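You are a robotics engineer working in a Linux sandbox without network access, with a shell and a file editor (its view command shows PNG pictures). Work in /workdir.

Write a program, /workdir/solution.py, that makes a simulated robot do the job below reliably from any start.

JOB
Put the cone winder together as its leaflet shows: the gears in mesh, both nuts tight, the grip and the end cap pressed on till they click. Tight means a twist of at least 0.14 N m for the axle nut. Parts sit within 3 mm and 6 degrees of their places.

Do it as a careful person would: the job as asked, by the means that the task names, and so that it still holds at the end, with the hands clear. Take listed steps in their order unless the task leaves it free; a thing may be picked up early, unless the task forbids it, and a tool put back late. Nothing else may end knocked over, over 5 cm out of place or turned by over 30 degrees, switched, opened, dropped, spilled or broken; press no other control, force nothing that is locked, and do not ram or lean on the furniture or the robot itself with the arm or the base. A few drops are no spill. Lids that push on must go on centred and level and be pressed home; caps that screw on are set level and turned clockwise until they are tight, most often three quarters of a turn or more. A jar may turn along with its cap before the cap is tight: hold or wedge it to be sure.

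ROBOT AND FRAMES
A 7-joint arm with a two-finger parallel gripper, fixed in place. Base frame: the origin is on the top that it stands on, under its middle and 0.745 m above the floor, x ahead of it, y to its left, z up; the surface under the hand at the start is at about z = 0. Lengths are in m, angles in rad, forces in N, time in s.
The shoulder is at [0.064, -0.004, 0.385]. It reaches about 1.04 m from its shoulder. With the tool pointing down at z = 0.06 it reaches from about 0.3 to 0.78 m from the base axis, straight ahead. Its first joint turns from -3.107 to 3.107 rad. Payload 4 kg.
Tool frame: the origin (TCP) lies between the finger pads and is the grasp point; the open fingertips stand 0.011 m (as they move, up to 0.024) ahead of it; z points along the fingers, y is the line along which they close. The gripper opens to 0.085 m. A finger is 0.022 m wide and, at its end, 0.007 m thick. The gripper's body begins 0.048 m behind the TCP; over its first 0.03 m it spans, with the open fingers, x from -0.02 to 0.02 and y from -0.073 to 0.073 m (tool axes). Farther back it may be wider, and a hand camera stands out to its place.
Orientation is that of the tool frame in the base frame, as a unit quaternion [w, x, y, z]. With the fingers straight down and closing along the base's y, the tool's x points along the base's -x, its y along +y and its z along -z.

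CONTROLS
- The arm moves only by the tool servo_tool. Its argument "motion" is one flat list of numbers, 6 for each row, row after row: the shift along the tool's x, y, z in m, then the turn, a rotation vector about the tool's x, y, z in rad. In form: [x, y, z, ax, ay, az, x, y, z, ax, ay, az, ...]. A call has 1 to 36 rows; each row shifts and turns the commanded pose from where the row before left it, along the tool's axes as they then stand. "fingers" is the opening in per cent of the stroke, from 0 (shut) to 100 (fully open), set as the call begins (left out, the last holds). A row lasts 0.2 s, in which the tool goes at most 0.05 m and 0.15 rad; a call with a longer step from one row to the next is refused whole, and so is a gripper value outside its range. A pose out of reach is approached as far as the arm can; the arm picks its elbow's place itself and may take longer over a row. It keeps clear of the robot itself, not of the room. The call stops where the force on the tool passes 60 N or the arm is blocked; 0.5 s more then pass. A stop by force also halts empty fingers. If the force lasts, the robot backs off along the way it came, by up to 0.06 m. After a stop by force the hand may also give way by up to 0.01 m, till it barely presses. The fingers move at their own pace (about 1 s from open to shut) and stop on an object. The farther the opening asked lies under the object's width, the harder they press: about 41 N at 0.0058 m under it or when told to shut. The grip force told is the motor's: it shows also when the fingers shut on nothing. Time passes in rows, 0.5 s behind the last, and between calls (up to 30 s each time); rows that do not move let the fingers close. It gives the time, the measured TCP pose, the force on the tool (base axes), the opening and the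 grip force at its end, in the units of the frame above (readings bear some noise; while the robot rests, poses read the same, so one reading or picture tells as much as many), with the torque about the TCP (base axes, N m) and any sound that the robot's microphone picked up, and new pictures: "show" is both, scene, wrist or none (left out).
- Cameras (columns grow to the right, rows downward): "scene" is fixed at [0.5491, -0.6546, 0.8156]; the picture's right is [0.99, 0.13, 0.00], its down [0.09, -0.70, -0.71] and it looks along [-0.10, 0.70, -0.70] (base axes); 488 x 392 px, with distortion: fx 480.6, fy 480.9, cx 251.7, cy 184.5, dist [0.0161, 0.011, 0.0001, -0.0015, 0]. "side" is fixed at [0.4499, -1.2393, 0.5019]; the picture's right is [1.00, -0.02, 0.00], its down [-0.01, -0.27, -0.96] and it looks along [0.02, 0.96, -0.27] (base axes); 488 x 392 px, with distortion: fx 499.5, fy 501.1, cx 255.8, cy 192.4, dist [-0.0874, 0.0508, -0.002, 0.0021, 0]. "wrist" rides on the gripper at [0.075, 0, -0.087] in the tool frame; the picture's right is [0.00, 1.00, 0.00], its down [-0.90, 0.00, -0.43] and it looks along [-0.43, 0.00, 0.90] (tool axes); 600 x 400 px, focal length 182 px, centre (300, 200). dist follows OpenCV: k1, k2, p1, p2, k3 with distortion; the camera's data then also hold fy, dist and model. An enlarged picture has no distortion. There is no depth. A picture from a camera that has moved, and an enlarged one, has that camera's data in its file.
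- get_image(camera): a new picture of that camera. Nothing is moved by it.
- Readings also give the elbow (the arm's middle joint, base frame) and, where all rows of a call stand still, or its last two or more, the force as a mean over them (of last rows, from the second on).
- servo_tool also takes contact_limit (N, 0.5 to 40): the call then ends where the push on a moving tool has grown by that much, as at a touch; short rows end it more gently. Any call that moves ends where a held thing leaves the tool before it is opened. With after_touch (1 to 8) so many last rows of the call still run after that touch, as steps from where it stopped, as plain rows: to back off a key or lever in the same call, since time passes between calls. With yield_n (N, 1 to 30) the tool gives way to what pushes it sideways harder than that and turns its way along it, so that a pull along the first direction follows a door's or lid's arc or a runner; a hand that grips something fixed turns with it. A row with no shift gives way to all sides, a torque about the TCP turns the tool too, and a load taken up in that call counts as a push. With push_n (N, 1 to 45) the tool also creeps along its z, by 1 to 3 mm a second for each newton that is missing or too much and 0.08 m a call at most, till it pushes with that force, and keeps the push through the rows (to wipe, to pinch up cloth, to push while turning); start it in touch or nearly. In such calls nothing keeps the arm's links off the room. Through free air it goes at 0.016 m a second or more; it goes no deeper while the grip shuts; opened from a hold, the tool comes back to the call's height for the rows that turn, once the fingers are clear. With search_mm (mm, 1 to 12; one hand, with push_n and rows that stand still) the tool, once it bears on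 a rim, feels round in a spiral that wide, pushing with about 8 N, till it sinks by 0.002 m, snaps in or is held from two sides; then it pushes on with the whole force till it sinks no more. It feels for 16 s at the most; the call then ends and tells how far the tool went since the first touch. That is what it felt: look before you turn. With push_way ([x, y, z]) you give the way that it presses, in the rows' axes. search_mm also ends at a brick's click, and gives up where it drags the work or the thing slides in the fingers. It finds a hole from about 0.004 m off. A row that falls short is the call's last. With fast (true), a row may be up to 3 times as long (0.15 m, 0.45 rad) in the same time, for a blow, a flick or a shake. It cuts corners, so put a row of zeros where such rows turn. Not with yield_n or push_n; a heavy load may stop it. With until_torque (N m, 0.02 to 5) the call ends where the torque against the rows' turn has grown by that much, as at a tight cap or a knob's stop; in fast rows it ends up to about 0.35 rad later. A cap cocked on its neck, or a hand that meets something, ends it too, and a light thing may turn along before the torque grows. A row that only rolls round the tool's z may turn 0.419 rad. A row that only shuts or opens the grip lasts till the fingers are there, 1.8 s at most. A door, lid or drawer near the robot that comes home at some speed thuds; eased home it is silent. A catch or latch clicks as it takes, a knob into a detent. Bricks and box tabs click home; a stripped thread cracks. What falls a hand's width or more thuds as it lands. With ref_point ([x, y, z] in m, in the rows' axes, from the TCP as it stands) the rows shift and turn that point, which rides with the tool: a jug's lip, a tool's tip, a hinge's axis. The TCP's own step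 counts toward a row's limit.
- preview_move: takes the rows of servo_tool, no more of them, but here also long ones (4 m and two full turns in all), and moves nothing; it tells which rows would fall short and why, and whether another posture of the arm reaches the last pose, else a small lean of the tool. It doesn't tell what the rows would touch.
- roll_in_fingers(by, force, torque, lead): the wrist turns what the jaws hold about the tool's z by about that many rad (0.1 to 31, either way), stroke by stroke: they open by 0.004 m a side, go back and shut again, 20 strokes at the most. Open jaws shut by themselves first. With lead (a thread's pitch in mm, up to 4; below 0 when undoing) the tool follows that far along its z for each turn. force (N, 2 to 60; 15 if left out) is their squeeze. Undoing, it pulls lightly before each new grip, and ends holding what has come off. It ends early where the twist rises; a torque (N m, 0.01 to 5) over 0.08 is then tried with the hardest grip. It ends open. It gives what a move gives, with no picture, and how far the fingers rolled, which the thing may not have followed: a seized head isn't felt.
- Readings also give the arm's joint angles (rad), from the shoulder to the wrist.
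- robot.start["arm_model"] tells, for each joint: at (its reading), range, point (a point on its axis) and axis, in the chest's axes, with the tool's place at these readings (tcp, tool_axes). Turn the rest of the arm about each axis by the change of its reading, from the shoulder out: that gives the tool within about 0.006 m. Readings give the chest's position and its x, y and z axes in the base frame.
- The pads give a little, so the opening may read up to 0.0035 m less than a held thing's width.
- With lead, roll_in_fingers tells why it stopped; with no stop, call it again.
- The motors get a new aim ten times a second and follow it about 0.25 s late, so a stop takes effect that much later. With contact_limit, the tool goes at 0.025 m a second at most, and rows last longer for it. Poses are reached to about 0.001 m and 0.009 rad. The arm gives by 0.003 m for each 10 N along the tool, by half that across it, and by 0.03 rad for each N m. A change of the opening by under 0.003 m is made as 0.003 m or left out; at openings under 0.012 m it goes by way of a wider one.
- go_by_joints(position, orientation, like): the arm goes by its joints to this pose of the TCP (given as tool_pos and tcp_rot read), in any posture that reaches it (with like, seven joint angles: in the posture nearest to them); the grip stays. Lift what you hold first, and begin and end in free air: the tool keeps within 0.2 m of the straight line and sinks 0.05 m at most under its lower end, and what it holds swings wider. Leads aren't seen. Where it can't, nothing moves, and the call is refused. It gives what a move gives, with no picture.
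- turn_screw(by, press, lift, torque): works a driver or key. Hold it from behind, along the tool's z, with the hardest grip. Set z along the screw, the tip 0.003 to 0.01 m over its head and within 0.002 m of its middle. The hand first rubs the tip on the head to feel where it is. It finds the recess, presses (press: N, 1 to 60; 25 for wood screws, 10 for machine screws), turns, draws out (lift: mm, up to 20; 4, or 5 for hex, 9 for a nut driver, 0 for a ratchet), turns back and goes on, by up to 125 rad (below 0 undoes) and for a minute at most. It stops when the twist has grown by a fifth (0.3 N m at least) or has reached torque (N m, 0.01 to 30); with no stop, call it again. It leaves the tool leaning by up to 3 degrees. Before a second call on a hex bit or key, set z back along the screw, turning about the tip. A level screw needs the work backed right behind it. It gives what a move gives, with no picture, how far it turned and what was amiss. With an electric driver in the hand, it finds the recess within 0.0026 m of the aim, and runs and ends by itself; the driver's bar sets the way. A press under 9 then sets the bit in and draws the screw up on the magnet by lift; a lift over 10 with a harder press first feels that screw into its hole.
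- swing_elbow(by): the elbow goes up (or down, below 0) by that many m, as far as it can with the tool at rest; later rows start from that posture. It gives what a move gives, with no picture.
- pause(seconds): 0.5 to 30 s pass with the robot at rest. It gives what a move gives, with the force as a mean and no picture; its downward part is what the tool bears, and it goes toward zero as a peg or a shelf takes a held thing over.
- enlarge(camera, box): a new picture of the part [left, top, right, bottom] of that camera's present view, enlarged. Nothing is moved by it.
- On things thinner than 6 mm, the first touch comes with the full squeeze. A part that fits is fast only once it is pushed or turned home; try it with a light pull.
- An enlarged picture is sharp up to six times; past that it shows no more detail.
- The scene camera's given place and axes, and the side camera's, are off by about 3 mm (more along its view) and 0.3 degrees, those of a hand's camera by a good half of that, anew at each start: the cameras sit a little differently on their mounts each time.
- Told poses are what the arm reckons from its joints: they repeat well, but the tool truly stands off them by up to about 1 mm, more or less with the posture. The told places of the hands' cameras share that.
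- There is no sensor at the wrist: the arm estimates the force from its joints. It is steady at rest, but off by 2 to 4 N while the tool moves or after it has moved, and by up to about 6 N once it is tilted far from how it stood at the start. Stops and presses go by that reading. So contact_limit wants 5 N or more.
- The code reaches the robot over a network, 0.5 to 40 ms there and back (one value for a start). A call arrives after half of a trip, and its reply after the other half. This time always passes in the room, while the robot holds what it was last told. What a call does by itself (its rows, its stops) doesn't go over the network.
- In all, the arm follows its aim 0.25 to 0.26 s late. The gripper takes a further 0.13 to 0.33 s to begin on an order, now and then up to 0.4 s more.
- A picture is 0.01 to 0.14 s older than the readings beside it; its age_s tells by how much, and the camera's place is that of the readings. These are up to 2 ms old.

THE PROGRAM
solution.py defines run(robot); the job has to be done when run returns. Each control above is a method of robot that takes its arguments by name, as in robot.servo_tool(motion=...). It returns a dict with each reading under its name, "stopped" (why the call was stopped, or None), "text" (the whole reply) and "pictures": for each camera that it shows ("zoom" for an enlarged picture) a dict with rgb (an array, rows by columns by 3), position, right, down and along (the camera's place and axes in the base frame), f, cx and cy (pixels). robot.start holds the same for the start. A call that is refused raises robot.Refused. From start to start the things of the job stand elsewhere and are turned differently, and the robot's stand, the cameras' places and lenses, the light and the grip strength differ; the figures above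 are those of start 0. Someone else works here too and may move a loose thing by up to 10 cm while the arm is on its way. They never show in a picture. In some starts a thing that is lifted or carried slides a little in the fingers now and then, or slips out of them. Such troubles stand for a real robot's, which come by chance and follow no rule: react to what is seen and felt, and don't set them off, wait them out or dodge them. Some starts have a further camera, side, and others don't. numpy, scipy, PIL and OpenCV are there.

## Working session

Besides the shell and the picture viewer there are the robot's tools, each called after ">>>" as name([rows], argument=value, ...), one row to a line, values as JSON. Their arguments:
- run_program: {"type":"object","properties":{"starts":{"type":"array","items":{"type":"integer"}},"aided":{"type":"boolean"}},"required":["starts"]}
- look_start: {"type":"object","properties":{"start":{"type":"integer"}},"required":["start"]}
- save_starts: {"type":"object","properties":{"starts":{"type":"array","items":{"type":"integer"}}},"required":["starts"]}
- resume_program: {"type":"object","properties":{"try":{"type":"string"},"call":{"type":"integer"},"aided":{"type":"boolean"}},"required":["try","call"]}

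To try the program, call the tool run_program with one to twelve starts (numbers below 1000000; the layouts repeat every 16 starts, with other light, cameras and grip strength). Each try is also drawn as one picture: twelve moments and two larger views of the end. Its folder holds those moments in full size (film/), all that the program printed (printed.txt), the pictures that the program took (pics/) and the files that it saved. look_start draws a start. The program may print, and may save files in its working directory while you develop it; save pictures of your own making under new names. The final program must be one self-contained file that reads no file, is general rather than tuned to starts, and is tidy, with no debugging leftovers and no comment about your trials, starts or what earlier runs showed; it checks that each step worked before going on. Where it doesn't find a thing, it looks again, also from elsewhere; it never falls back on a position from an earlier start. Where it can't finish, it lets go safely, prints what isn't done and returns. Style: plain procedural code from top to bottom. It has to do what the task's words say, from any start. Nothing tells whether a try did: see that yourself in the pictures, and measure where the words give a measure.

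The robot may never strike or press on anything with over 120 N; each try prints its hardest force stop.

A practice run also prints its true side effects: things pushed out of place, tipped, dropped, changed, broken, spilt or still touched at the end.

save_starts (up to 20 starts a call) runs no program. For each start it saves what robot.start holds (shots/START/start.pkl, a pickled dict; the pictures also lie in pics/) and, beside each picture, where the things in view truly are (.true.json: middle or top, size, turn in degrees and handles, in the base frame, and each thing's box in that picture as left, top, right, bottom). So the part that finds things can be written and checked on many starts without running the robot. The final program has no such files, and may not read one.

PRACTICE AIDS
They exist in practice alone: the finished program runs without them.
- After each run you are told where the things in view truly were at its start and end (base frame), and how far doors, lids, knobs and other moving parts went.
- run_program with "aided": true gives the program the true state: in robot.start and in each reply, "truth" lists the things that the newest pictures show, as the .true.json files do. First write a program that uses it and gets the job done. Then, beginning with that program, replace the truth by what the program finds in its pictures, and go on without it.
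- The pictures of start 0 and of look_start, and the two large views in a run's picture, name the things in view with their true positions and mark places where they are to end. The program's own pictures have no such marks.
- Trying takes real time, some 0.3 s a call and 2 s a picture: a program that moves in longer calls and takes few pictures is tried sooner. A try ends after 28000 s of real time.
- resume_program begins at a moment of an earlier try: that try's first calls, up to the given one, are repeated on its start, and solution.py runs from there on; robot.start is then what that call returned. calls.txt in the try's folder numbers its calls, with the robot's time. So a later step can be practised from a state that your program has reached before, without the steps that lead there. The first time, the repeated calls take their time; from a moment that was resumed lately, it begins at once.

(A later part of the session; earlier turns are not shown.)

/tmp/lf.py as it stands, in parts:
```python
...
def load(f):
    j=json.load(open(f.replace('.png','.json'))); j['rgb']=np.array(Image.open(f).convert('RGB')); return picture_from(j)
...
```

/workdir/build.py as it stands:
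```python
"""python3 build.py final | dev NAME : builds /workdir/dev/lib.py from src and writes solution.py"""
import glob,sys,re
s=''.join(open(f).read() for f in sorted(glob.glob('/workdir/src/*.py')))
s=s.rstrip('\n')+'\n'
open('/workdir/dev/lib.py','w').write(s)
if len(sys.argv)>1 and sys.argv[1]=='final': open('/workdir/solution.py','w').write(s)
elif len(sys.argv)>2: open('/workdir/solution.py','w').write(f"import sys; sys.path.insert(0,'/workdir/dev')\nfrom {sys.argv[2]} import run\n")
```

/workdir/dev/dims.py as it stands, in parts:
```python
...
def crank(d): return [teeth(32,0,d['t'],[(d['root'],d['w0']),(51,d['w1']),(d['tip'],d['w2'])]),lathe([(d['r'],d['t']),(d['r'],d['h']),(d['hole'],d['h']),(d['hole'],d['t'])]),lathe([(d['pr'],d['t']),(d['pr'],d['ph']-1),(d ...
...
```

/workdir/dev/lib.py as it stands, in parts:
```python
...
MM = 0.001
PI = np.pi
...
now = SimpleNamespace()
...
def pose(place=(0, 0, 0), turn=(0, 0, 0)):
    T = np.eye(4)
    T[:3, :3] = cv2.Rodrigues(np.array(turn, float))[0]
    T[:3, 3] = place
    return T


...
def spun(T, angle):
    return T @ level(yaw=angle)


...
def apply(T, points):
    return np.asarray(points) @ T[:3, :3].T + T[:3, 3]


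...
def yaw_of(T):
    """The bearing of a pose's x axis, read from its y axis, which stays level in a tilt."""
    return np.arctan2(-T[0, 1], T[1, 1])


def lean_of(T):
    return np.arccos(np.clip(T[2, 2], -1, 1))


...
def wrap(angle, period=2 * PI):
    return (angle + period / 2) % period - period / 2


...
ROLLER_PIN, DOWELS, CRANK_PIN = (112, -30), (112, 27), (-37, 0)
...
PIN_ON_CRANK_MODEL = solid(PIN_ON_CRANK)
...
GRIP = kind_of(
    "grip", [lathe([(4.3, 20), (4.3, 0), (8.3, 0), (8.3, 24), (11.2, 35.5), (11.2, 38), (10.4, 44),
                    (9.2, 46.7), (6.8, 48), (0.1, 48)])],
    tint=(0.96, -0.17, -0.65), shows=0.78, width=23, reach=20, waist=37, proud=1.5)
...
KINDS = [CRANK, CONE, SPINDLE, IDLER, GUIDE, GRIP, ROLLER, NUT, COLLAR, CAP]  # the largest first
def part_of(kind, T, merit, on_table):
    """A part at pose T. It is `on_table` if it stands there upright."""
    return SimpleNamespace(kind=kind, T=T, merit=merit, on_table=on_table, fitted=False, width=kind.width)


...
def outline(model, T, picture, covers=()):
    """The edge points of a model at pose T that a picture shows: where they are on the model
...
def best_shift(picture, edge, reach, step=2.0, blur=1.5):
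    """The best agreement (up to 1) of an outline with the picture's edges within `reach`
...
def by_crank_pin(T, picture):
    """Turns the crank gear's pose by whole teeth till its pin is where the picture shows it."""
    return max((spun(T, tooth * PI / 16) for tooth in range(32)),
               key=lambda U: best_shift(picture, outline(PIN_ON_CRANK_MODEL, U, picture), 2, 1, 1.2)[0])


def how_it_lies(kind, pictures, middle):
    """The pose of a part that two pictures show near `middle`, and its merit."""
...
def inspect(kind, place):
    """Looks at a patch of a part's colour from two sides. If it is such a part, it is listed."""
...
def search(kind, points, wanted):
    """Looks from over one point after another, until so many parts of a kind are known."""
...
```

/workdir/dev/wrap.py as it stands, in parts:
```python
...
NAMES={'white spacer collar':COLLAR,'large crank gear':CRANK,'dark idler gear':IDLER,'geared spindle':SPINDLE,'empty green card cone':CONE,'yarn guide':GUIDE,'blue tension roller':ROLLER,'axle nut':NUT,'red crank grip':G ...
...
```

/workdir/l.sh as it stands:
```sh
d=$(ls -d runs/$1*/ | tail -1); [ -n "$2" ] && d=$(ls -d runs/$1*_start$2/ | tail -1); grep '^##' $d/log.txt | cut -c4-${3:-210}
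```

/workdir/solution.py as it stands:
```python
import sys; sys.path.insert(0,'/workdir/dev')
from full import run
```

```bash
cd /workdir && for s in 132 141; do echo == $s; ./l.sh 029 $s 230 | awk '/grip/{f=1} f' | grep -n "" | awk -F: '1' | sed -n '1,400p' | grep -v "^$" | awk 'BEGIN{p=0} /find grip/{p=1} p' | head -40; done
```

```text
== 132
94:297 782 find grip -> grip T[225.5, -183.5, -0.0] yaw -0.0 lean 0.0
95:300 790 measure_on_pin crank gear T[471.7, -18.9, 28.0] yaw -45.0 lean 0.0 -> True score 0.74 [-0.7, 0.6, 0.1] -0.0 TRUE-d [-0.1, -0.7, -0.1] yaw -45.0 tilt 0 dbg 38
96:306 796 measure_loose grip -> True T[226.4, -183.6, 0.0] yaw -0.0 lean 0.0 TRUE-d [0.6, -0.4, 0.0] yaw -114.0 tilt 0 dbg 39
97:310 799 go_over [271] grip -> T[232.7, -190.6, 42.3] yaw 132.0 lean 157.1
98:314 805 measure_held -> True score 0.76 grasp [7.3, 0.1, 42.9] d [-0.4, 0.1, -0.1] [-0.3, 0.6, -0.0] TRUE-d [0.9, -0.9, -0.3] yaw -114.0 tilt 0 dbg 40
99:315 807 pick_up grip [60] -> True
100:316 807 measure_held -> True score 0.78 grasp [7.3, -0.4, 42.9] d [0.1, -0.5, 0.1] [0.5, 0.0, -0.0] TRUE-d [0.0, -1.3, -0.7] yaw -114.0 tilt 0 dbg 41
101:321 814 go_over [324] grip -> T[442.2, -322.6, 42.3] yaw 144.0 lean 156.4
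102:323 814 measure_held -> True score 0.8 grasp [7.6, -0.6, 42.9] d [0.2, -0.1, -0.0] [-0.1, 0.3, -0.0] TRUE-d [0.3, -1.3, -0.3] yaw -102.0 tilt 1 dbg 42
103:328 822 mislay grip -> None
104:328 822 set_down -> None
105:340 842 how_it_lies grip [2] [437.9, -315.9, 35.9] -> ('T[435.1, -317.3, 1.4] yaw -0.0 lean 0.6', 1.3237) low 1.3 TRUE-d [-0.8, 0.3, -1.4] yaw -102.0 tilt 0 dbg 43
106:340 842 inspect grip [435.6, -316.0, 11.2] -> None added
107:340 842 find grip -> grip T[434.8, -317.3, 0.0] yaw -0.0 lean 0.0
108:343 851 measure_on_pin crank gear T[471.7, -18.9, 28.0] yaw -45.0 lean 0.0 -> True score 0.75 [-0.6, 0.5, -0.1] -0.0 TRUE-d [-0.1, -0.5, 0.1] yaw -45.0 tilt 0 dbg 44
109:348 857 measure_loose grip -> True T[434.2, -317.1, 0.0] yaw -0.0 lean 0.0 TRUE-d [-0.2, 0.1, 0.0] yaw -102.0 tilt 0 dbg 45
110:351 860 go_over [578] grip -> T[434.2, -317.1, 44.2] yaw 138.0 lean 180.0
111:355 866 measure_held -> True score 0.53 grasp [0.1, 0.2, 45.3] d [-0.1, 0.1, -0.0] [0.1, 0.5, 0.0] TRUE-d [1.1, -0.1, -0.0] yaw -102.0 tilt 0 dbg 46
112:356 868 pick_up grip [60] -> True
113:362 875 pin_shift grip [445.0, 7.7, 64.0] -> T[0.2, -0.1, -0.0] yaw -0.0 lean 0.0
114:363 875 measure_held -> True score 0.58 grasp [0.5, 0.2, 45.3] d [0.4, 0.0, -0.0] [-0.2, 0.4, 0.0] TRUE-d [0.7, -0.4, -0.5] yaw -90.0 tilt 1 dbg 47
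115:366 879 lower_on grip -> True left 0.6
116:369 882 measure_on_pin crank gear T[471.7, -18.9, 28.0] yaw -45.0 lean 0.0 -> True score 0.8 [0.1, -0.2, -0.1] -34.8 TRUE-d [0.2, 0.1, 0.1] yaw -46.0 tilt 0 dbg 48
117:370 882 measure_on_pin grip T[465.2, 17.3, 41.5] yaw -0.0 lean 0.0 -> False score 0.09 [0.0, 0.0, 0.0] 56.8 TRUE-d [-19.2, -10.3, -0.5] yaw -91.0 tilt 0 dbg 49
118:370 882 mislay grip -> None
119:382 902 how_it_lies grip [2] [445.1, 14.3, 53.2] -> ('T[446.0, 11.1, 42.7] yaw -90.0 lean 4.8', 1.1807) low 42.0 TRUE-d [0.0, -2.1, -1.6] yaw -91.0 tilt 0 dbg 50
120:382 902 inspect grip [436.7, 3.0, 11.2] -> None added
121:382 902 find grip -> grip T[446.0, 9.1, 40.0] yaw -90.0 lean 0.0
122:385 911 measure_on_pin crank gear T[471.7, -18.9, 28.0] yaw -45.0 lean 0.0 -> True score 0.69 [-0.0, -0.4, -0.3] 21.5 TRUE-d [0.3, 0.3, 0.3] yaw -46.0 tilt 0 dbg 51
123:390 920 measure_loose grip -> True T[445.6, 6.6, 40.0] yaw -90.0 lean 0.0 TRUE-d [0.4, 0.4, 1.0] yaw -91.0 tilt 0 dbg 52
124:393 932 go_over [306] grip -> T[445.6, 6.6, 84.2] yaw 96.0 lean 180.0
125:397 937 measure_held -> True score 0.44 grasp [-1.7, -0.4, 44.2] d [-2.2, -0.4, -0.0] [0.4, -0.4, 0.0] TRUE-d [0.6, -1.7, 1.0] yaw -92.0 tilt 1 dbg 53
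126:398 939 pick_up grip [60] -> True
127:404 948 pin_shift grip [437.8, -4.6, 64.0] -> T[0.0, 0.0, -0.0] yaw -0.0 lean 0.0
128:405 948 measure_held -> True score 0.52 grasp [-1.2, -0.5, 43.5] d [0.5, -0.0, -0.7] [-0.5, 0.8, 0.0] TRUE-d [0.4, -0.8, 0.1] yaw -20.0 tilt 1 dbg 54
129:408 952 lower_on grip -> True left 3.4
130:411 955 measure_on_pin crank gear T[471.7, -18.9, 28.0] yaw -45.0 lean 0.0 -> True score 0.78 [0.1, -0.2, -0.1] -1.0 TRUE-d [0.2, 0.1, 0.1] yaw -46.0 tilt 0 dbg 55
131:412 955 measure_on_pin grip T[446.1, 7.5, 41.5] yaw -0.0 lean 0.0 -> False score 0.01 [0.0, 0.0, 0.0] 26.9 TRUE-d [-8.1, -12.5, -1.5] yaw -21.0 tilt 0 dbg 56
132:412 955 mislay grip -> None
133:424 974 how_it_lies grip [2] [436.8, 2.0, 50.0] -> ('T[437.7, 0.8, 41.2] yaw -89.9 lean 7.8', 1.1411) low 40.1 TRUE-d [-0.0, -2.6, -1.0] yaw -21.0 tilt 0 dbg 57
== 141
98:309 789 find grip -> grip T[389.5, 248.1, 0.0] yaw -0.0 lean 0.0
99:312 796 measure_on_pin crank gear T[297.1, 320.3, 28.0] yaw -0.2 lean 0.0 -> True score 0.75 [0.2, -0.5, -0.2] 0.0 TRUE-d [-0.3, 0.2, 0.2] yaw 0.0 tilt 0 dbg 38
100:317 803 measure_loose grip -> True T[390.3, 248.6, 0.0] yaw -0.0 lean 0.0 TRUE-d [-0.3, 0.4, 0.0] yaw -108.0 tilt 0 dbg 39
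101:320 806 go_over [251] grip -> T[390.3, 248.6, 44.2] yaw -90.0 lean 180.0
102:324 812 measure_held -> True score 0.44 grasp [0.2, 0.0, 44.6] d [0.2, 0.0, -0.0] [0.0, 0.3, 0.0] TRUE-d [-0.1, 0.3, -0.0] yaw -108.0 tilt 0 dbg 40
103:325 814 pick_up grip [60] -> True
104:331 825 pin_shift grip [260.3, 319.9, 64.0] -> T[-0.2, 0.1, 0.0] yaw -0.0 lean 0.0
105:332 825 measure_held -> True score 0.62 grasp [0.1, -0.0, 43.9] d [-0.1, -0.0, -0.7] [-0.2, -0.3, 0.0] TRUE-d [0.0, -0.1, -0.9] yaw 174.0 tilt 0 dbg 41
106:335 829 lower_on grip -> True left 0.9
107:338 832 measure_on_pin crank gear T[297.1, 320.3, 28.0] yaw -0.2 lean 0.0 -> True score 0.79 [0.4, -0.6, 0.2] -34.0 TRUE-d [-0.4, 0.3, -0.2] yaw 0.0 tilt 0 dbg 42
108:339 832 measure_on_pin grip T[266.8, 340.5, 41.5] yaw -0.0 lean 0.0 -> False score 0.07 [0.0, 0.0, 0.0] -77.8 TRUE-d [-6.8, -20.5, -0.5] yaw 174.0 tilt 0 dbg 43
109:339 832 mislay grip -> None
110:351 853 how_it_lies grip [2] [253.1, 321.5, 53.7] -> ('T[253.1, 324.8, 44.1] yaw -44.6 lean 11.9', 1.0902) low 42.4 TRUE-d [2.8, -1.9, -2.6] yaw 174.0 tilt 0 dbg 44
111:351 853 inspect grip [256.1, 304.7, 11.2] -> None added
112:351 853 find grip -> grip T[253.1, 324.8, 41.7] yaw -44.6 lean 11.9
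113:354 863 measure_on_pin crank gear T[297.1, 320.3, 28.0] yaw -0.2 lean 0.0 -> True score 0.71 [0.3, -0.6, -0.3] 22.2 TRUE-d [-0.3, 0.3, 0.3] yaw 0.0 tilt 0 dbg 45
114:360 872 measure_loose grip -> True T[252.1, 325.7, 41.7] yaw -44.6 lean 11.9 TRUE-d [3.9, -2.8, -0.2] yaw 174.0 tilt 0 dbg 46
115:364 886 go_over [217] grip -> T[259.5, 320.4, 85.0] yaw -44.6 lean 168.1
116:368 892 measure_held -> False score 0.31 grasp [-0.1, 0.0, 44.3] d [0.0, 0.0, 0.0] [0.0, -0.0, -0.0] TRUE-d [4.0, -2.6, 0.8] yaw 174.0 tilt 1 dbg 47
117:369 893 pick_up grip [60] -> True
118:375 905 pin_shift grip [263.0, 305.8, 64.0] -> T[-0.0, 0.0, 0.0] yaw -0.0 lean 0.0
119:376 905 measure_held -> True score 0.47 grasp [-4.4, 6.7, 38.9] d [-4.3, 6.7, -5.4] [-9.7, -7.3, 0.5] TRUE-d [-2.7, -1.7, -3.0] yaw 79.0 tilt 14 dbg 48
120:376 905 lower_on grip -> False left 41.5
121:377 905 measure_held -> True score 0.57 grasp [-7.8, 5.0, 38.1] d [-3.4, -1.7, -0.8] [2.3, -5.3, -0.0] TRUE-d [-1.3, -1.5, -3.5] yaw 79.0 tilt 14 dbg 49
122:381 910 go_over [330] grip -> T[115.1, 409.3, 39.2] yaw -96.0 lean 165.4
123:383 910 measure_held -> True score 0.59 grasp [-8.0, 5.2, 38.5] d [-0.3, 0.2, 0.4] [0.1, -0.4, -0.0] TRUE-d [-0.6, -1.1, -3.7] yaw 125.0 tilt 1 dbg 50
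124:388 918 mislay grip -> None
125:388 918 set_down -> None
126:400 935 how_it_lies grip [2] [119.7, 408.0, 30.7] -> ('T[114.2, 409.7, 0.5] yaw -0.0 lean 0.3', 1.4296) low 0.5 TRUE-d [-0.3, 0.3, -0.5] yaw 125.0 tilt 0 dbg 51
127:400 935 inspect grip [116.2, 401.6, 11.2] -> None added
128:400 935 find grip -> grip T[114.4, 409.7, 0.0] yaw -0.0 lean 0.0
129:403 942 measure_on_pin crank gear T[297.1, 320.3, 28.0] yaw -0.2 lean 0.0 -> True score 0.71 [-0.2, -0.8, 0.1] 0.4 TRUE-d [0.2, 0.5, -0.1] yaw 0.0 tilt 0 dbg 52
130:408 948 measure_loose grip -> True T[114.4, 409.0, -0.0] yaw -0.0 lean 0.0 TRUE-d [-0.4, 1.0, 0.0] yaw 125.0 tilt 0 dbg 53
131:411 957 go_over [582] grip -> T[114.4, 409.0, 44.2] yaw 174.0 lean 180.0
132:415 963 measure_held -> True score 0.55 grasp [-0.7, -0.2, 44.8] d [-0.5, -0.3, -0.0] [0.1, 0.4, -0.0] TRUE-d [0.3, -0.6, -0.0] yaw 125.0 tilt 1 dbg 54
133:416 964 pick_up grip [60] -> True
134:422 972 pin_shift grip [259.8, 319.4, 64.0] -> T[-0.4, 0.5, -0.0] yaw -0.0 lean 0.0
135:423 972 measure_held -> True score 0.59 grasp [-0.6, -0.3, 44.8] d [0.0, -0.1, 0.0] [0.7, -0.0, -0.0] TRUE-d [0.3, 0.3, 0.0] yaw 143.0 tilt 1 dbg 55
136:426 977 lower_on grip -> True left 0.1
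137:429 980 measure_on_pin crank gear T[297.1, 320.3, 28.0] yaw -0.2 lean 0.0 -> True score 0.79 [0.4, -0.5, -0.1] -33.0 TRUE-d [-0.4, 0.2, 0.1] yaw 1.0 tilt 0 dbg 56
```

```bash
cd /workdir && cat > st.py <<'E'
import sys,glob,re
for f in sorted(glob.glob(f'runs/{sys.argv[1]}*/log.txt')):
    L=open(f).read().split('\n'); out=[]; kind=''
    for l in L:
        if l.startswith('## '):
            w=l.split()
            m=re.search(r'find (.*?) ->',l)
            if m and w[3]=='find': kind=m.group(1)[:6]
            if 'LOST' in l: out.append(f'{w[2]}:LOST {w[3]}')
            elif 'RESULT' in l or 'DROPPED' in l: out.append(l[3:150])
            elif w[3]=='how_it_lies':
                m=re.search(r"lean (\S+)', (\S+)\) low (\S+) ?(TRUE-d \[.*\])?.*?(tilt \d+)? dbg (\d+)",l); out.append(f'{w[1]}:lies({w[4]}) lean {m.group(1)} m {float(m.group(2)):.2f} {(m.group(4) or "")[7:]} {m.group(5)} #{m.group(6)}')
            elif w[3] in('set_down','make_room'): out.append(f'{w[1]}:{w[3]}')
            elif w[3]=='inspect' and l.endswith('no'): out.append(f'{w[1]}:inspect({w[4]})=no')
            elif '-> False' in l or ('-> None' in l and w[3]=='go_over'): out.append(f'{w[1]}:{w[3]}({kind})=F')
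            m=re.search(r'measure_held.* -> True score (\S+).* d \[(.*?)\] \[(.*?)\]',l)
            if m:
                d=eval(m.group(2)); r=eval(m.group(3))
                if max(map(abs,d))>1.6 or max(map(abs,r[:2]))>2.5 or abs(r[2])>4 or float(m.group(1))<.4: out.append(f'{w[1]}:held({kind}) {m.group(1)} {d} {r}')
        elif 'search_mm' in l: out.append(f'{l.split()[0]}:search({kind})')
        elif 'REFUSED' in l: out.append(l[:120])
        elif 'stopped' in l and 'contact_limit' not in l and 'roll_in' not in l: out.append(l.split()[0]+':'+l[l.index('stopped'):][:90])
    print(f.split('/')[1],'; '.join(out[:int(sys.argv[2]) if len(sys.argv)>2 else 14]))
E
python3 st.py 029 9; ./l.sh 029 132 200 | sed -n 1,45p | grep -v measure_held | sed -n 18,40p; grep -h roll_in runs/029_start132/log.txt | cut -c1-330
```

```text
029_start132 94:held(collar) 0.67 (-0.1, -0.0, -2.2) (0.0, -5.4, -0.0); 95:search(collar); 114:stopped: the held thing left the tool; the commanded pose is now the measured one; 114:LOST collar; 127:lies(collar) lean 98.9 m 0.24 [-8.5, -112.5, 11.6] tilt 0 #12; 127:inspect(collar)=no; 135:lies(collar) lean 0.5 m 1.24 [0.3, 0.0, -0.0] tilt 0 #13; 182:held(crank ) 0.69 (-0.2, 0.4, 4.2) (0.0, -0.1, 0.0); 215:held(idler ) 0.59 (-1.2, -0.1, -1.1) (0.2, -3.9, -8.2)
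029_start136 112:stopped: the held thing left the tool; the commanded pose is now the measured one; 112:LOST collar; 125:lies(collar) lean 0.6 m 1.18 [-0.0, -0.5, -0.2] tilt 0 #11; 307:held(grip) 0.5 (3.7, -4.9, -1.4) (7.3, 6.1, 0.5); 312:search(grip); 313:lower_on(grip)=F; 314:held(grip) 0.48 (-0.7, 0.8, -3.5) (-1.3, -0.5, -0.0); 320:held(grip) 0.59 (-5.5, 1.5, -0.3) (-1.5, -8.6, 0.1); 325:set_down
029_start140 94:held(collar) 0.68 (-0.1, -0.2, -0.8) (0.0, -3.4, 0.0); 95:search(collar); 123:search(collar); 179:held(idler ) 0.69 (-1.4, 0.2, -1.0) (-0.1, -4.7, -0.2); 180:search(idler ); 250:set_down; 262:lies(nut) lean 4.7 m 1.27 [0.7, 1.2, 0.7] tilt 0 #34; 330:measure_on_pin(grip)=F; 342:lies(grip) lean 7.2 m 1.15 [-1.2, 1.0, 0.4] tilt 0 #46
029_start141 83:pick_up(collar)=F; 95:lies(collar) lean 2.1 m 1.39 [-0.2, -0.0, 0.8] tilt 0 #6; 135:stopped in row 3: the held thing left the tool; the commanded pose is now the measured one; 135:LOST collar; 148:lies(collar) lean 1.0 m 1.40 [0.3, 0.5, 0.8] tilt 0 #13; 227:held(idler ) 0.65 (-1.2, 0.2, -1.0) (-0.0, -4.4, -0.3); 228:search(idler ); 339:measure_on_pin(grip)=F; 351:lies(grip) lean 11.9 m 1.09 [2.8, -1.9, -2.6] tilt 0 #44
98 179 find collar -> collar T[528.6, -76.4, 19.3] yaw 129.5 lean 0.0
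98 179 find collar -> collar T[495.3, -334.9, 0.0] yaw -0.0 lean 0.0
104 185 measure_loose collar -> True T[495.5, -335.2, 0.0] yaw -0.0 lean 0.0 TRUE-d [0.5, -0.8, -0.0] yaw 117.0 tilt 0 dbg 10
107 188 go_over [600] collar -> T[495.5, -335.2, 26.9] yaw 144.0 lean 180.0
112 194 pick_up collar [60] -> True
114 196 mislay collar -> None
LOST 114 collar T[518.9, -277.3, 160.0] yaw 153.9 lean 179.3 board [128.1, -149.3, 160.0]
127 216 how_it_lies collar [2] [524.5, -190.0, 0.7] -> ('T[521.3, -191.5, -5.8] yaw -125.3 lean 98.9', 0.245) low -17.0 TRUE-d [-8.5, -112.5, 11.6] yaw 94.0 tilt 0 dbg 12
127 216 inspect collar [521.2, -191.0, 10.0] -> None no
135 236 how_it_lies collar [2] [505.1, -307.0, -1.8] -> ('T[509.7, -308.1, 0.0] yaw 90.0 lean 0.5', 1.2394) low -0.1 TRUE-d [0.3, 0.0, -0.0] yaw 94.0 tilt 0 dbg 13
135 236 inspect collar [504.3, -304.8, 10.0] -> None added
135 236 find collar -> collar T[509.7, -308.0, 0.0] yaw 90.0 lean 0.0
140 246 measure_loose collar -> True T[509.4, -307.7, -0.0] yaw 90.0 lean 0.0 TRUE-d [0.6, -0.3, 0.0] yaw 94.0 tilt 0 dbg 14
143 249 go_over [557] collar -> T[509.4, -307.7, 26.9] yaw 144.0 lean 180.0
148 255 pick_up collar [60] -> True
154 261 pin_shift collar on axle 3 [565.2, -112.5, 66.8] -> T[0.1, -0.2, 0.0] yaw -0.0 lean 0.0
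158 267 lower_on collar on axle 3 -> True left -0.1
161 269 measure_on_pin collar T[565.2, -112.5, 18.0] yaw -45.0 lean 0.0 -> True score 0.74 [0.2, 0.1, 0.8] 162.0 TRUE-d [0.6, -0.6, -0.8] yaw 122.0 tilt 0 dbg 17
161 269 find collar -> collar T[565.4, -112.4, 18.8] yaw 116.9 lean 0.0
161 269 find crank gear -> crank gear T[339.2, -102.4, 0.0] yaw 1.4 lean 0.0
254 roll_in_fingers {'by': 25, 'force': 15, 'torque': 0.25, 'lead': 1} t: 455.5 | p: [0.4718, -0.0193, 0.0846] | F: [0.5, -0.6, -1.7] | gap: 0.0324 | grip: 0.0 | q: [0.511, 0.941, 0.848, 2.012, -1.114, 0.74, -2.834] | fingers rolled: 16.406 | strokes: 6
255 roll_in_fingers {'by': 25, 'force': 15, 'torque': 0.25, 'lead': 1} t: 526.8 | p: [0.4715, -0.0185, 0.083] | F: [0.5, -0.5, -2.4] | gap: 0.0324 | grip: 0.1 | q: [0.525, 0.953, 0.862, 2.009, -1.115, 0.749, -2.85] | fingers rolled: 15.708 | strokes: 6
256 roll_in_fingers {'by': 25, 'force': 15, 'torque': 0.25, 'lead': 1} t: 567.3 | p: [0.4716, -0.0189, 0.0825] | F: [0.3, 0.4, -2.2] | gap: 0.0324 | grip: 0.0 | q: [0.368, 0.855, 0.602, 1.998, -0.888, 0.572, -1.744] | fingers rolled: 5.533 | strokes: 4 | stopped: the twist at the wrist rose to the torque asked for
292 roll_in_fingers {'by': 25, 'force': 15, 'torque': 0.25, 'lead': 1} t: 668.6 | p: [0.5287, -0.076, 0.084] | F: [0.6, -0.2, -1.9] | gap: 0.0324 | grip: 0.0 | q: [0.356, 1.009, 0.852, 1.785, -1.011, 0.852, -2.826] | fingers rolled: 16.232 | strokes: 6
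293 roll_in_fingers {'by': 25, 'force': 15, 'torque': 0.25, 'lead': 1} t: 739.9 | p: [0.5291, -0.0762, 0.0809] | F: [0.3, 0.2, -2.4] | gap: 0.0324 | grip: 0.2 | q: [0.358, 1.012, 0.846, 1.794, -1.025, 0.834, -2.817] | fingers rolled: 15.708 | strokes: 6
294 roll_in_fingers {'by': 25, 'force': 15, 'torque': 0.25, 'lead': 1} t: 780.0 | p: [0.5287, -0.0759, 0.0802] | F: [0.3, -0.8, -3.1] | gap: 0.0324 | grip: 0.2 | q: [0.208, 0.918, 0.585, 1.792, -0.792, 0.668, -1.728] | fingers rolled: 5.986 | strokes: 4 | stopped: the twist at the wrist rose to the torque asked for
```

```bash
cd /workdir && ./l.sh 029 136 230 | awk '/find grip/{p=1} p' | head -48
```

```text
283 732 find grip -> grip T[222.5, -603.5, 0.0] yaw -0.0 lean 0.0
286 739 measure_on_pin crank gear T[319.6, -346.9, 28.0] yaw -90.0 lean 0.0 -> True score 0.74 [-0.1, -0.3, 0.0] -0.1 TRUE-d [0.5, 0.2, -0.0] yaw -90.0 tilt 0 dbg 35
291 745 measure_loose grip -> True T[222.8, -602.9, 0.0] yaw -0.0 lean 0.0 TRUE-d [0.2, -1.1, 0.0] yaw -155.0 tilt 0 dbg 36
294 752 go_over [384] grip -> T[222.8, -602.9, 44.2] yaw 66.0 lean 180.0
298 758 measure_held -> True score 0.55 grasp [-0.1, -0.2, 44.7] d [0.3, -0.2, -0.0] [0.3, 0.2, 0.0] TRUE-d [0.2, 0.1, -0.0] yaw -155.0 tilt 0 dbg 37
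299 759 pick_up grip [60] -> True
306 768 pin_shift grip [319.6, -310.2, 64.0] -> T[-0.0, 0.1, -0.0] yaw -0.0 lean 0.0
307 768 measure_held -> True score 0.5 grasp [3.6, -5.1, 43.3] d [3.7, -4.9, -1.4] [7.3, 6.1, 0.5] TRUE-d [-0.4, 0.0, -0.1] yaw -118.0 tilt 7 dbg 38
311 771 measure_held -> True score 0.51 grasp [2.8, -6.0, 42.4] d [-0.9, -0.9, -1.0] [1.4, -1.4, 0.0] TRUE-d [-0.1, 1.7, 0.3] yaw -120.0 tilt 11 dbg 39
313 789 lower_on grip -> False left 35.7
314 789 measure_held -> True score 0.48 grasp [2.1, -5.2, 38.9] d [-0.7, 0.8, -3.5] [-1.3, -0.5, -0.0] TRUE-d [-0.8, 2.0, -0.3] yaw -122.0 tilt 11 dbg 40
318 794 go_over [336] grip -> T[119.9, -465.9, 39.3] yaw 108.0 lean 171.2
320 794 measure_held -> True score 0.59 grasp [-3.4, -3.7, 38.6] d [-5.5, 1.5, -0.3] [-1.5, -8.6, 0.1] TRUE-d [0.3, 0.0, -1.2] yaw -117.0 tilt 9 dbg 41
325 803 mislay grip -> None
325 803 set_down -> None
337 822 how_it_lies grip [2] [115.9, -464.7, 26.2] -> ('T[120.0, -465.0, 1.0] yaw -0.0 lean 0.3', 1.4539) low 0.9 TRUE-d [0.1, 0.0, -1.0] yaw -115.0 tilt 0 dbg 42
337 822 inspect grip [119.0, -462.7, 11.2] -> None added
337 822 find grip -> grip T[119.9, -465.0, 0.0] yaw -0.0 lean 0.0
340 831 measure_on_pin crank gear T[319.6, -346.9, 28.0] yaw -90.0 lean 0.0 -> True score 0.74 [-0.1, -0.2, 0.1] 1.7 TRUE-d [0.5, -0.8, -0.1] yaw -88.0 tilt 0 dbg 43
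345 836 measure_loose grip -> True T[120.0, -464.7, 0.0] yaw -0.0 lean 0.0 TRUE-d [-0.0, -0.3, 0.0] yaw -115.0 tilt 0 dbg 44
348 840 go_over [536] grip -> T[120.0, -464.7, 44.2] yaw 96.0 lean 180.0
352 846 measure_held -> True score 0.55 grasp [-0.4, 0.1, 44.9] d [-0.2, -0.0, -0.0] [-0.1, 0.2, -0.0] TRUE-d [-0.0, -0.6, -0.0] yaw -115.0 tilt 0 dbg 45
353 848 pick_up grip [60] -> True
359 854 pin_shift grip [318.4, -310.2, 64.0] -> T[0.3, -0.1, -0.0] yaw -0.0 lean 0.0
360 854 measure_held -> True score 0.61 grasp [-0.3, -0.0, 44.6] d [0.1, -0.1, -0.3] [-0.1, 0.0, -0.0] TRUE-d [0.2, -0.1, -0.1] yaw -109.0 tilt 0 dbg 46
363 859 lower_on grip -> True left 0.4
366 861 measure_on_pin crank gear T[319.6, -346.9, 28.0] yaw -90.0 lean 0.0 -> True score 0.77 [0.1, -0.4, -0.2] 0.7 TRUE-d [0.3, -0.7, 0.2] yaw -89.0 tilt 0 dbg 47
367 861 measure_on_pin grip T[319.2, -310.3, 41.5] yaw -0.0 lean 0.0 -> True score 0.68 [0.4, -0.3, 1.8] 96.2 TRUE-d [0.4, 0.6, -2.3] yaw -108.0 tilt 0 dbg 48
367 861 find grip -> grip T[319.6, -310.6, 43.3] yaw 6.2 lean 0.0
371 866 go_over [52] grip -> T[319.2, -310.3, 112.4] yaw 132.0 lean 180.0
380 877 press_till_click grip T[319.2, -310.3, 40.0] yaw -0.0 lean 0.0 -> True
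381 877 measure_on_pin crank gear T[319.6, -346.9, 28.0] yaw -90.0 lean 0.0 -> True score 0.79 [0.0, -0.4, -0.3] -22.3 TRUE-d [0.4, -0.7, 0.3] yaw -90.0 tilt 0 dbg 49
382 877 measure_on_pin grip T[333.6, -313.1, 40.0] yaw -0.0 lean 0.0 -> False score -0.01 [0.0, 0.0, 0.0] 96.2 TRUE-d [-13.6, 3.1, 0.0] yaw -106.0 tilt 0 dbg 50
382 877 mislay grip -> None
394 896 how_it_lies grip [2] [323.4, -303.1, 50.8] -> ('T[323.7, -307.8, 41.0] yaw -135.3 lean 6.9', 1.1972) low 40.0 TRUE-d [-1.3, -0.8, -0.8] yaw -106.0 tilt 0 dbg 51
394 896 inspect grip [306.7, -304.6, 11.2] -> None added
394 896 find grip -> grip T[321.2, -309.3, 40.0] yaw -135.3 lean 0.0
397 907 measure_on_pin crank gear T[319.6, -346.9, 28.0] yaw -90.0 lean 0.0 -> True score 0.7 [-0.1, -0.2, -0.1] 67.8 TRUE-d [0.6, -0.8, 0.1] yaw -90.0 tilt 0 dbg 52
402 913 measure_loose grip -> True T[319.6, -309.9, 40.0] yaw -135.3 lean 0.0 TRUE-d [0.4, -0.1, 0.0] yaw -106.0 tilt 0 dbg 53
405 916 go_over [330] grip -> T[319.6, -309.9, 84.2] yaw 74.7 lean 180.0
409 922 measure_held -> True score 0.61 grasp [-0.1, -0.3, 44.2] d [0.3, -0.3, -0.0] [0.0, 0.5, -0.0] TRUE-d [0.3, 0.0, -0.0] yaw -106.0 tilt 0 dbg 54
410 923 pick_up grip [60] -> True
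416 932 pin_shift grip [285.2, -333.2, 64.0] -> T[0.0, 0.0, -0.0] yaw -0.0 lean 0.0
417 932 measure_held -> True score 0.56 grasp [-0.2, 0.2, 61.0] d [-0.1, 0.5, 16.8] [0.2, -0.3, 0.0] TRUE-d [2.7, -1.6, 4.3] yaw -30.0 tilt 2 dbg 55
420 936 lower_on grip -> True left -0.1
423 939 measure_on_pin crank gear T[319.6, -346.9, 28.0] yaw -90.0 lean 0.0 -> True score 0.76 [0.3, 0.4, -0.1] -1.1 TRUE-d [0.1, -0.5, 0.1] yaw -91.0 tilt 0 dbg 56
424 939 measure_on_pin grip T[320.6, -309.5, 41.5] yaw -0.0 lean 0.0 -> False score -0.01 [0.0, 0.0, 0.0] 24.1 TRUE-d [-33.6, -24.5, -1.5] yaw -27.0 tilt 0 dbg 57
424 939 mislay grip -> None
```

```bash
cd /workdir && cat > /tmp/t1.py <<'E'
import sys,glob,re,pickle
sys.path.insert(0,'/workdir/dev')
from lib import *
import lib
for d in sorted(glob.glob('/workdir/runs/029*')):
    out=[]
    for l in open(d+'/log.txt'):
        m=re.search(r'measure_on_pin crank.*yaw (\S+) tilt \S+ dbg (\d+)',l)
        if not m: continue
        name,T,pic,held,fitted,board,_=pickle.load(open(f'{d}/dbg_{int(m.group(2)):03d}.pkl','rb'))
        ty=np.radians(float(m.group(1)))
        Us=[spun(T,k*PI/16) for k in range(32)]
        err=np.array([np.degrees(wrap(yaw_of(U)-ty)) for U in Us]); i=np.argmin(abs(err))
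        a=np.array([best_shift(pic,outline(PIN_ON_CRANK_MODEL,U,pic),2,1,1.2)[0] for U in Us])
        b=np.array([best_shift(pic,outline(GRIP.model,U@pose((-.037,0,.0125)),pic),2,1,1.2)[0] for U in Us])
        s=np.maximum(a,b)
        out.append(f'{a[i]:.2f}/{b[i]:.2f}|{np.delete(a,i).max():.2f}/{np.delete(b,i).max():.2f}'+('' if np.argmax(s)==i else '!!'))
    print(d[-3:],' '.join(out[:26]))
E
python3 /tmp/t1.py; grep -h "measure_on_pin.*True" runs/029*/log.txt | python3 -c "
import sys,re,collections,numpy as np
D=collections.defaultdict(list)
for l in sys.stdin:
    m=re.search(r'measure_on_pin (\w+).*TRUE-d \[(.*?)\]',l); D[m.group(1)].append(eval(m.group(2)))
for k,v in D.items(): v=np.array(v); print(k,len(v),v[:,2].min(),v[:,2].mean().round(1),v[:,2].max())
"
```

```text
132 0.53/0.14|0.23/0.25 0.66/0.06|0.22/0.13 0.64/0.09|0.21/0.11 0.66/0.08|0.21/0.12 0.03/0.56|0.14/0.17 0.20/0.67|0.24/0.13 0.71/-0.05|0.16/0.59 0.62/0.02|0.22/0.67!! 0.61/0.07|0.25/0.13 0.60/0.11|0.23/0.13 0.62/0.12|0.23/0.14 0.60/0.11|0.26/0.13 0.62/0.07|0.26/0.13 0.57/0.08|0.23/0.10 0.59/0.10|0.24/0.13 0.64/0.10|0.23/0.14 0.63/0.11|0.25/0.14 0.61/0.06|0.25/0.13 0.55/0.10|0.22/0.13 0.58/0.13|0.25/0.14 0.59/0.09|0.24/0.12 0.61/0.12|0.24/0.17 0.59/0.07|0.23/0.14 0.61/0.09|0.23/0.14 0.60/0.11|0.21/0.12 0.59/0.11|0.24/0.14
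136 0.68/0.03|0.27/0.14 0.69/0.02|0.29/0.15 0.69/0.03|0.31/0.15 0.67/0.06|0.29/0.14 0.14/0.64|0.09/0.13 0.05/0.74|0.17/0.12 0.19/0.81|0.22/0.15 0.78/0.00|0.22/0.61 0.72/0.05|0.29/0.62 0.12/0.68|0.16/0.18 0.16/0.78|0.25/0.12 0.70/0.04|0.24/0.16 0.11/0.67|0.14/0.16 0.19/0.78|0.24/0.14 0.68/0.09|0.24/0.17 0.68/0.10|0.21/0.13 0.66/0.10|0.25/0.18 0.67/0.09|0.22/0.13 0.69/0.10|0.21/0.15 0.66/0.08|0.22/0.19 0.66/0.09|0.22/0.13 0.67/0.08|0.21/0.13 0.67/0.08|0.21/0.17 0.69/0.07|0.23/0.15 0.66/0.10|0.22/0.15 0.67/0.09|0.23/0.16
140 0.75/0.03|0.29/0.15 0.72/0.11|0.26/0.15 0.73/0.11|0.25/0.16 0.10/0.63|0.12/0.16 0.13/0.74|0.27/0.12 0.75/0.14|0.23/0.16 0.74/0.12|0.25/0.16 0.78/0.11|0.24/0.18 0.78/0.13|0.23/0.16 0.10/0.66|0.17/0.14 0.15/0.75|0.22/0.12 0.69/-0.06|0.15/0.19 0.71/-0.01|0.15/0.26 0.76/0.10|0.30/0.20 0.76/0.08|0.50/0.24 0.76/0.10|0.30/0.21 0.08/0.61|0.14/0.11 0.18/0.77|0.23/0.16 0.58/-0.04|0.13/0.67!! 0.18/-0.07|0.33/0.72!! 0.78/0.09|0.31/0.19 0.06/0.65|0.17/0.13 0.19/0.78|0.21/0.15 0.78/0.09|0.25/0.12 0.09/0.60|0.16/0.16 0.12/0.76|0.23/0.11
141 0.63/0.02|0.25/0.16 0.50/0.08|0.17/0.13 0.53/0.08|0.15/0.14 0.09/0.64|0.10/0.14 0.17/0.73|0.17/0.14 0.55/0.10|0.17/0.13 0.11/0.65|0.13/0.15 0.19/0.73|0.20/0.14 0.49/0.03|0.23/0.12 0.49/0.04|0.20/0.12 0.49/0.06|0.21/0.11 0.47/0.08|0.19/0.11 0.49/0.08|0.22/0.12 0.49/0.05|0.21/0.12 0.49/0.05|0.21/0.11 0.50/0.07|0.22/0.12 0.50/0.07|0.20/0.11
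collar 12 -2.0 -0.9 -0.0
crank 112 -0.3 0.1 0.4
idler 4 0.5 0.6 0.7
nut 16 -1.8 -0.8 -0.4
grip 1 -2.3 -2.3 -2.3
```

```bash
cd /workdir && python3 - <<'E'
import re
p='src/75_search.py'; s=open(p).read()
s=s.replace('''    """Turns the crank gear's pose by whole teeth till its pin is where the picture shows it."""
    return max((spun(T, tooth * PI / 16) for tooth in range(32)),
               key=lambda U: best_shift(picture, outline(PIN_ON_CRANK_MODEL, U, picture), 2, 1, 1.2)[0])
''','''    """Turns the crank gear's pose by whole teeth till its pin, bare or with the grip on it, is where
    the picture shows it."""
    def score(U):
        edges = (outline(PIN_ON_CRANK_MODEL, U, picture),
                 outline(GRIP.model, U @ pose(np.r_[CRANK_PIN, 12.5] * MM), picture))
        return max(best_shift(picture, edge, 2, 1, 1.2)[0] for edge in edges)

    return max((spun(T, tooth * PI / 16) for tooth in range(32)), key=score)
''')
open(p,'w').write(s)
E
python3 build.py dev drops
cat > /tmp/t2.py <<'E'
import sys,glob,re,pickle,time
sys.path.insert(0,'/workdir/dev')
from wrap import *
import lib
K={k.name:k for k in KINDS}
def load(f):
    name,pics,mid,st=pickle.load(open(f,'rb'))
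    now.board,now.leaflet,now.table=st['board'],st['leaflet'],st['table']; now.held=None
    now.parts=[]
    for n,T,fitted,on in st['parts']:
        p=part_of(K[n],T,1,on); p.fitted=fitted; now.parts.append(p)
    tr=[t for t in st['truth'] or [] if NAMES.get(t['name']) is K[name]]
    t=min(tr,key=lambda t:norm(t['centre']-mid),default=None)
    return K[name],pics,mid,t
if __name__=='__main__':
  for f in sorted(sum([glob.glob(a) for a in sys.argv[1:]],[])):
    kind,pics,mid,t=load(f); t0=time.time()
    T,m=lib.how_it_lies(kind,pics,mid)
    print(f[-24:],kind.name,'lean %.1f m %.2f'%(np.degrees(lean_of(T)),m),t and (np.round((t['centre']-apply(T,(0,0,kind.height/2)))*1e3,1),t['tilt']),'%.1fs'%(time.time()-t0))
E
python3 /tmp/t2.py 'runs/029_start14*/lie_0[0-5]*.pkl'
```

```text
029_start140/lie_034.pkl nut lean 4.7 m 1.27 (array([0.7, 1.2, 0.7]), 0) 1.5s
029_start140/lie_046.pkl grip lean 7.2 m 1.15 (array([-1.2,  1. ,  0.4]), 0) 1.4s
029_start140/lie_053.pkl grip lean 93.5 m 0.77 (array([ 5. ,  2.7, -0.2]), 85) 1.8s
029_start140/lie_054.pkl grip lean 15.7 m 0.82 (array([ -9. , -10.4,  13.2]), 85) 1.2s
029_start140/lie_055.pkl grip lean 13.4 m 0.84 (array([-8.6, -9.9, 12.1]), 85) 1.2s
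029_start140/lie_058.pkl grip lean 91.0 m 0.76 (array([ 5.2,  3.1, -0.2]), 85) 1.3s
029_start140/lie_059.pkl grip lean 89.6 m 0.93 (array([-3.1, -2. , -0.7]), 85) 1.3s
029_start141/lie_006.pkl collar lean 2.1 m 1.39 (array([-0.2, -0. ,  0.8]), 0) 1.8s
029_start141/lie_013.pkl collar lean 1.0 m 1.40 (array([0.3, 0.5, 0.8]), 0) 1.9s
029_start141/lie_044.pkl grip lean 11.9 m 1.09 (array([ 2.8, -1.9, -2.6]), 0) 1.7s
029_start141/lie_051.pkl grip lean 0.3 m 1.43 (array([-0.3,  0.3, -0.5]), 0) 1.5s
029_start141/lie_058.pkl grip lean 12.3 m 1.10 (array([ 2.6, -2.3, -2.2]), 0) 1.7s
```

>>> run_program(starts=[144,145,146,147], aided=true)

```text
start 144: the program ran to its end; ended at 2211 s after 962 calls; force stops 0; side effects: none; picture: runs/030_start144/film.png
truly, at the start (base frame, m): white spacer collar middle [0.38, -0.091, 0.005], turned -36.0 degrees; white spacer collar middle [0.572, 0.011, 0.005], turned -102.0 degrees; white spacer collar middle [0.574, -0.189, 0.005], turned 50.0 degrees; large crank gear middle [0.302, 0.223, 0.018], turned 44.0 degrees; dark idler gear middle [0.387, 0.317, 0.012], turned 64.0 degrees; geared spindle middle [0.405, -0.177, 0.05], turned 29.0 degrees; empty green card cone middle [0.777, -0.055, 0.055], turned -144.0 degrees; yarn guide middle [0.678, -0.093, 0.053], turned 123.0 degrees; blue tension roller middle [0.6, -0.139, 0.012], turned -106.0 degrees; axle nut middle [0.486, -0.203, 0.007], turned -87.0 degrees; axle nut middle [0.31, -0.067, 0.007], turned -91.0 degrees; red crank grip middle [0.174, -0.056, 0.024], turned -151.0 degrees; black end cap middle [0.508, 0.064, 0.007], turned -5.0 degrees; dark swift arm middle [0.746, -0.23, 0.01], turned 45.0 degrees
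truly, at the end (base frame, m): white spacer collar middle [0.388, -0.089, 0.005], turned -39.0 degrees; white spacer collar middle [0.465, 0.182, 0.01], turned -84.0 degrees; white spacer collar middle [0.574, -0.189, 0.005], turned 50.0 degrees; large crank gear middle [0.376, -0.115, 0.026], turned -2.0 degrees; dark idler gear middle [0.387, 0.317, 0.012], turned 64.0 degrees; geared spindle middle [0.238, 0.1, 0.05], turned 162.0 degrees; empty green card cone middle [0.777, -0.055, 0.055], turned -144.0 degrees; yarn guide middle [0.277, 0.025, 0.009], turned -68.0 degrees; blue tension roller middle [0.6, -0.139, 0.012], turned -106.0 degrees; axle nut middle [0.486, -0.203, 0.007], turned -87.0 degrees; axle nut middle [0.308, -0.066, 0.007], turned -91.0 degrees; red crank grip middle [0.558, 0.044, 0.024], turned -135.0 degrees; black end cap middle [0.508, 0.064, 0.007], turned -5.0 degrees
collar 110 ([-2.0, -115.0, 5.0], 0) FAILED
grip 180 ([-48.0, 56.0, 42.0], 0) ok after 1 TRUE-d [-0.3, -0.1, 0.0] yaw -135.0 tilt 0
spindle 338 ([28.0, -133.0, 20.0], 100) ok after 1 TRUE-d [-0.1, -0.1, 0.4] yaw 162.0 tilt 0
crank gear 385 there is no room to put the crank gear down
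yarn guide 961 the yarn guide was not found
calls 961 sim 2210.8 real 1373

start 145: the program ran to its end; ended at 655 s after 383 calls; force stops 0; side effects: none; picture: runs/030_start145/film.png
truly, at the start (base frame, m): white spacer collar middle [0.398, 0.421, 0.005], turned -60.0 degrees; white spacer collar middle [0.669, 0.071, 0.005], turned 68.0 degrees; white spacer collar middle [0.703, 0.158, 0.005], turned -75.0 degrees; large crank gear middle [0.245, 0.305, 0.018], turned 0.0 degrees; dark idler gear middle [0.275, 0.407, 0.012], turned -88.0 degrees; geared spindle middle [0.697, 0.34, 0.05], turned -31.0 degrees; empty green card cone middle [0.679, 0.421, 0.055], turned -88.0 degrees; yarn guide middle [0.525, 0.404, 0.053], turned -19.0 degrees; blue tension roller middle [0.587, 0.156, 0.012], turned -151.0 degrees; axle nut middle [0.39, 0.124, 0.007], turned 11.0 degrees; axle nut middle [0.467, 0.419, 0.007], turned 154.0 degrees; red crank grip middle [0.33, 0.251, 0.024], turned -152.0 degrees; black end cap middle [0.648, 0.209, 0.007], turned 86.0 degrees; cone winder leaflet middle [0.5, 0.566, 0.133], turned 1.0 degrees; shaft lever middle [0.137, 0.5, 0.006], turned 0.0 degrees; shaft lever middle [0.093, 0.5, 0.006], turned 0.0 degrees
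truly, at the end (base frame, m): 
cone 117 ([27.0, -120.0, 18.0], 98) ok after 1 TRUE-d [0.1, -0.1, -0.1] yaw -158.0 tilt 0
nut 188 ([134.0, 31.0, 25.0], 0) ok after 1 TRUE-d [0.2, -0.0, 0.5] yaw 57.0 tilt 0
idler gear 221 ([160.0, -143.0, 12.0], 0) ok after 0 TRUE-d [0.4, -0.2, 0.0] yaw -98.0 tilt 0
roller 328 the roller was not found
collar 383 None ok after 0 
calls 383 sim 655.0 real 447

start 146: the program ran to its end; ended at 2611 s after 1114 calls; force stops 0; side effects: none; picture: runs/030_start146/film.png
truly, at the start (base frame, m): white spacer collar middle [0.196, 0.391, 0.005], turned 120.0 degrees; white spacer collar middle [0.568, 0.205, 0.005], turned -120.0 degrees; white spacer collar middle [0.643, 0.117, 0.005], turned -139.0 degrees; large crank gear middle [0.301, 0.179, 0.018], turned -115.0 degrees; dark idler gear middle [0.282, 0.331, 0.012], turned 2.0 degrees; geared spindle middle [0.695, 0.273, 0.05], turned 15.0 degrees; empty green card cone middle [0.458, 0.091, 0.055], turned -28.0 degrees; yarn guide middle [0.692, 0.411, 0.053], turned 127.0 degrees; blue tension roller middle [0.464, 0.203, 0.012], turned 57.0 degrees; axle nut middle [0.211, 0.494, 0.007], turned -127.0 degrees; axle nut middle [0.528, 0.43, 0.007], turned 155.0 degrees; red crank grip middle [0.372, 0.419, 0.024], turned -97.0 degrees; black end cap middle [0.544, 0.077, 0.007], turned 50.0 degrees; cone winder leaflet middle [0.477, 0.567, 0.133], turned 1.0 degrees
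truly, at the end (base frame, m): white spacer collar middle [0.196, 0.391, 0.005], turned 120.0 degrees; white spacer collar middle [0.568, 0.205, 0.005], turned -120.0 degrees; white spacer collar middle [0.643, 0.117, 0.005], turned -139.0 degrees; large crank gear middle [0.72, 0.389, 0.018], turned -93.0 degrees; dark idler gear middle [0.629, 0.18, 0.012], turned -100.0 degrees; geared spindle middle [0.334, 0.43, 0.026], turned 5.0 degrees; empty green card cone middle [0.458, 0.091, 0.055], turned -28.0 degrees; yarn guide middle [0.654, 0.477, 0.043], turned 130.0 degrees; blue tension roller middle [0.463, 0.201, 0.012], turned 57.0 degrees; axle nut middle [0.526, 0.145, 0.007], turned -49.0 degrees; axle nut middle [0.528, 0.43, 0.007], turned 155.0 degrees; red crank grip middle [0.353, 0.125, 0.01], turned -89.0 degrees; black end cap middle [0.544, 0.077, 0.007], turned 50.0 degrees; dark swift arm middle [0.84, 0.365, 0.01], turned 90.0 degrees; cone winder leaflet middle [0.478, 0.569, 0.133], turned 0.0 degrees; pale swift arm middle [0.9, 0.365, 0.01], turned 90.0 degrees
spindle 597 the spindle was not found
grip 664 ([-132.0, -195.0, 10.0], 85) ok after 0 TRUE-d [-15.2, -1.1, -14.0] yaw -89.0 tilt 85
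crank gear 910 ([235.0, 70.0, 18.0], 0) ok after 0 TRUE-d [0.0, -0.4, -0.0] yaw -93.0 tilt 0
nut 1002 ([79.0, -22.0, 25.0], 0) ok after 1 TRUE-d [0.3, 0.2, 0.5] yaw -50.0 tilt 0
idler gear 1113 ([18.0, -186.0, 12.0], 178) ok after 2 TRUE-d [-0.7, -0.0, 0.0] yaw -100.0 tilt 0
calls 1113 sim 2610.9 real 1599

start 147: the program ran to its end; ended at 1593 s after 720 calls; force stops 0; side effects: none; picture: runs/030_start147/film.png
truly, at the start (base frame, m): white spacer collar middle [0.214, -0.245, 0.005], turned 15.0 degrees; white spacer collar middle [0.199, -0.561, 0.005], turned -63.0 degrees; white spacer collar middle [0.435, -0.531, 0.005], turned -137.0 degrees; large crank gear middle [0.325, -0.296, 0.018], turned -87.0 degrees; dark idler gear middle [0.447, -0.262, 0.012], turned -175.0 degrees; geared spindle middle [0.248, -0.738, 0.05], turned -2.0 degrees; empty green card cone middle [0.416, -0.699, 0.055], turned 164.0 degrees; yarn guide middle [0.208, -0.641, 0.053], turned -63.0 degrees; blue tension roller middle [0.134, -0.39, 0.012], turned -29.0 degrees; axle nut middle [0.096, -0.657, 0.007], turned -159.0 degrees; axle nut middle [0.151, -0.528, 0.007], turned 127.0 degrees; red crank grip middle [0.216, -0.301, 0.024], turned 86.0 degrees; black end cap middle [0.145, -0.691, 0.007], turned -51.0 degrees; cone winder leaflet middle [0.564, -0.535, 0.133], turned -90.0 degrees
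truly, at the end (base frame, m): white spacer collar middle [0.214, -0.245, 0.005], turned 15.0 degrees; white spacer collar middle [0.199, -0.561, 0.005], turned -63.0 degrees; white spacer collar middle [0.435, -0.531, 0.005], turned -137.0 degrees; large crank gear middle [0.321, -0.285, 0.018], turned -84.0 degrees; dark idler gear middle [0.447, -0.262, 0.012], turned -175.0 degrees; geared spindle middle [0.16, -0.304, 0.02], turned -11.0 degrees; empty green card cone middle [0.284, -0.613, 0.073], turned 166.0 degrees; yarn guide middle [0.208, -0.641, 0.053], turned -63.0 degrees; blue tension roller middle [0.164, -0.424, 0.012], turned -113.0 degrees; axle nut middle [0.211, -0.732, 0.007], turned -172.0 degrees; axle nut middle [0.151, -0.528, 0.007], turned 127.0 degrees; red crank grip middle [0.216, -0.301, 0.024], turned 86.0 degrees; black end cap middle [0.145, -0.691, 0.007], turned -51.0 degrees; shaft lever middle [0.5, -0.187, 0.006], turned -90.0 degrees; end rail middle [0.337, -0.077, 0.02], turned -90.0 degrees; castle top middle [0.405, -0.077, 0.023], turned -90.0 degrees
roller 114 ([-108.0, -79.0, 12.0], 0) ok after 1 TRUE-d [-0.1, 0.3, 0.0] yaw -108.0 tilt 0
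cone 211 ([78.0, -36.0, 73.0], 0) ok after 0 TRUE-d [7.7, 4.3, 17.9] yaw 166.0 tilt 0
nut 244 ([197.0, -109.0, 7.0], 180) ok after 0 TRUE-d [0.5, 0.8, 0.5] yaw 127.0 tilt 0
spindle 652 the spindle was not found
crank gear 720 ([-80.0, -101.0, 39.0], 3) ok after 1 TRUE-d [0.4, 0.1, -0.0] yaw -84.0 tilt 0
calls 720 sim 1593.1 real 1082
```

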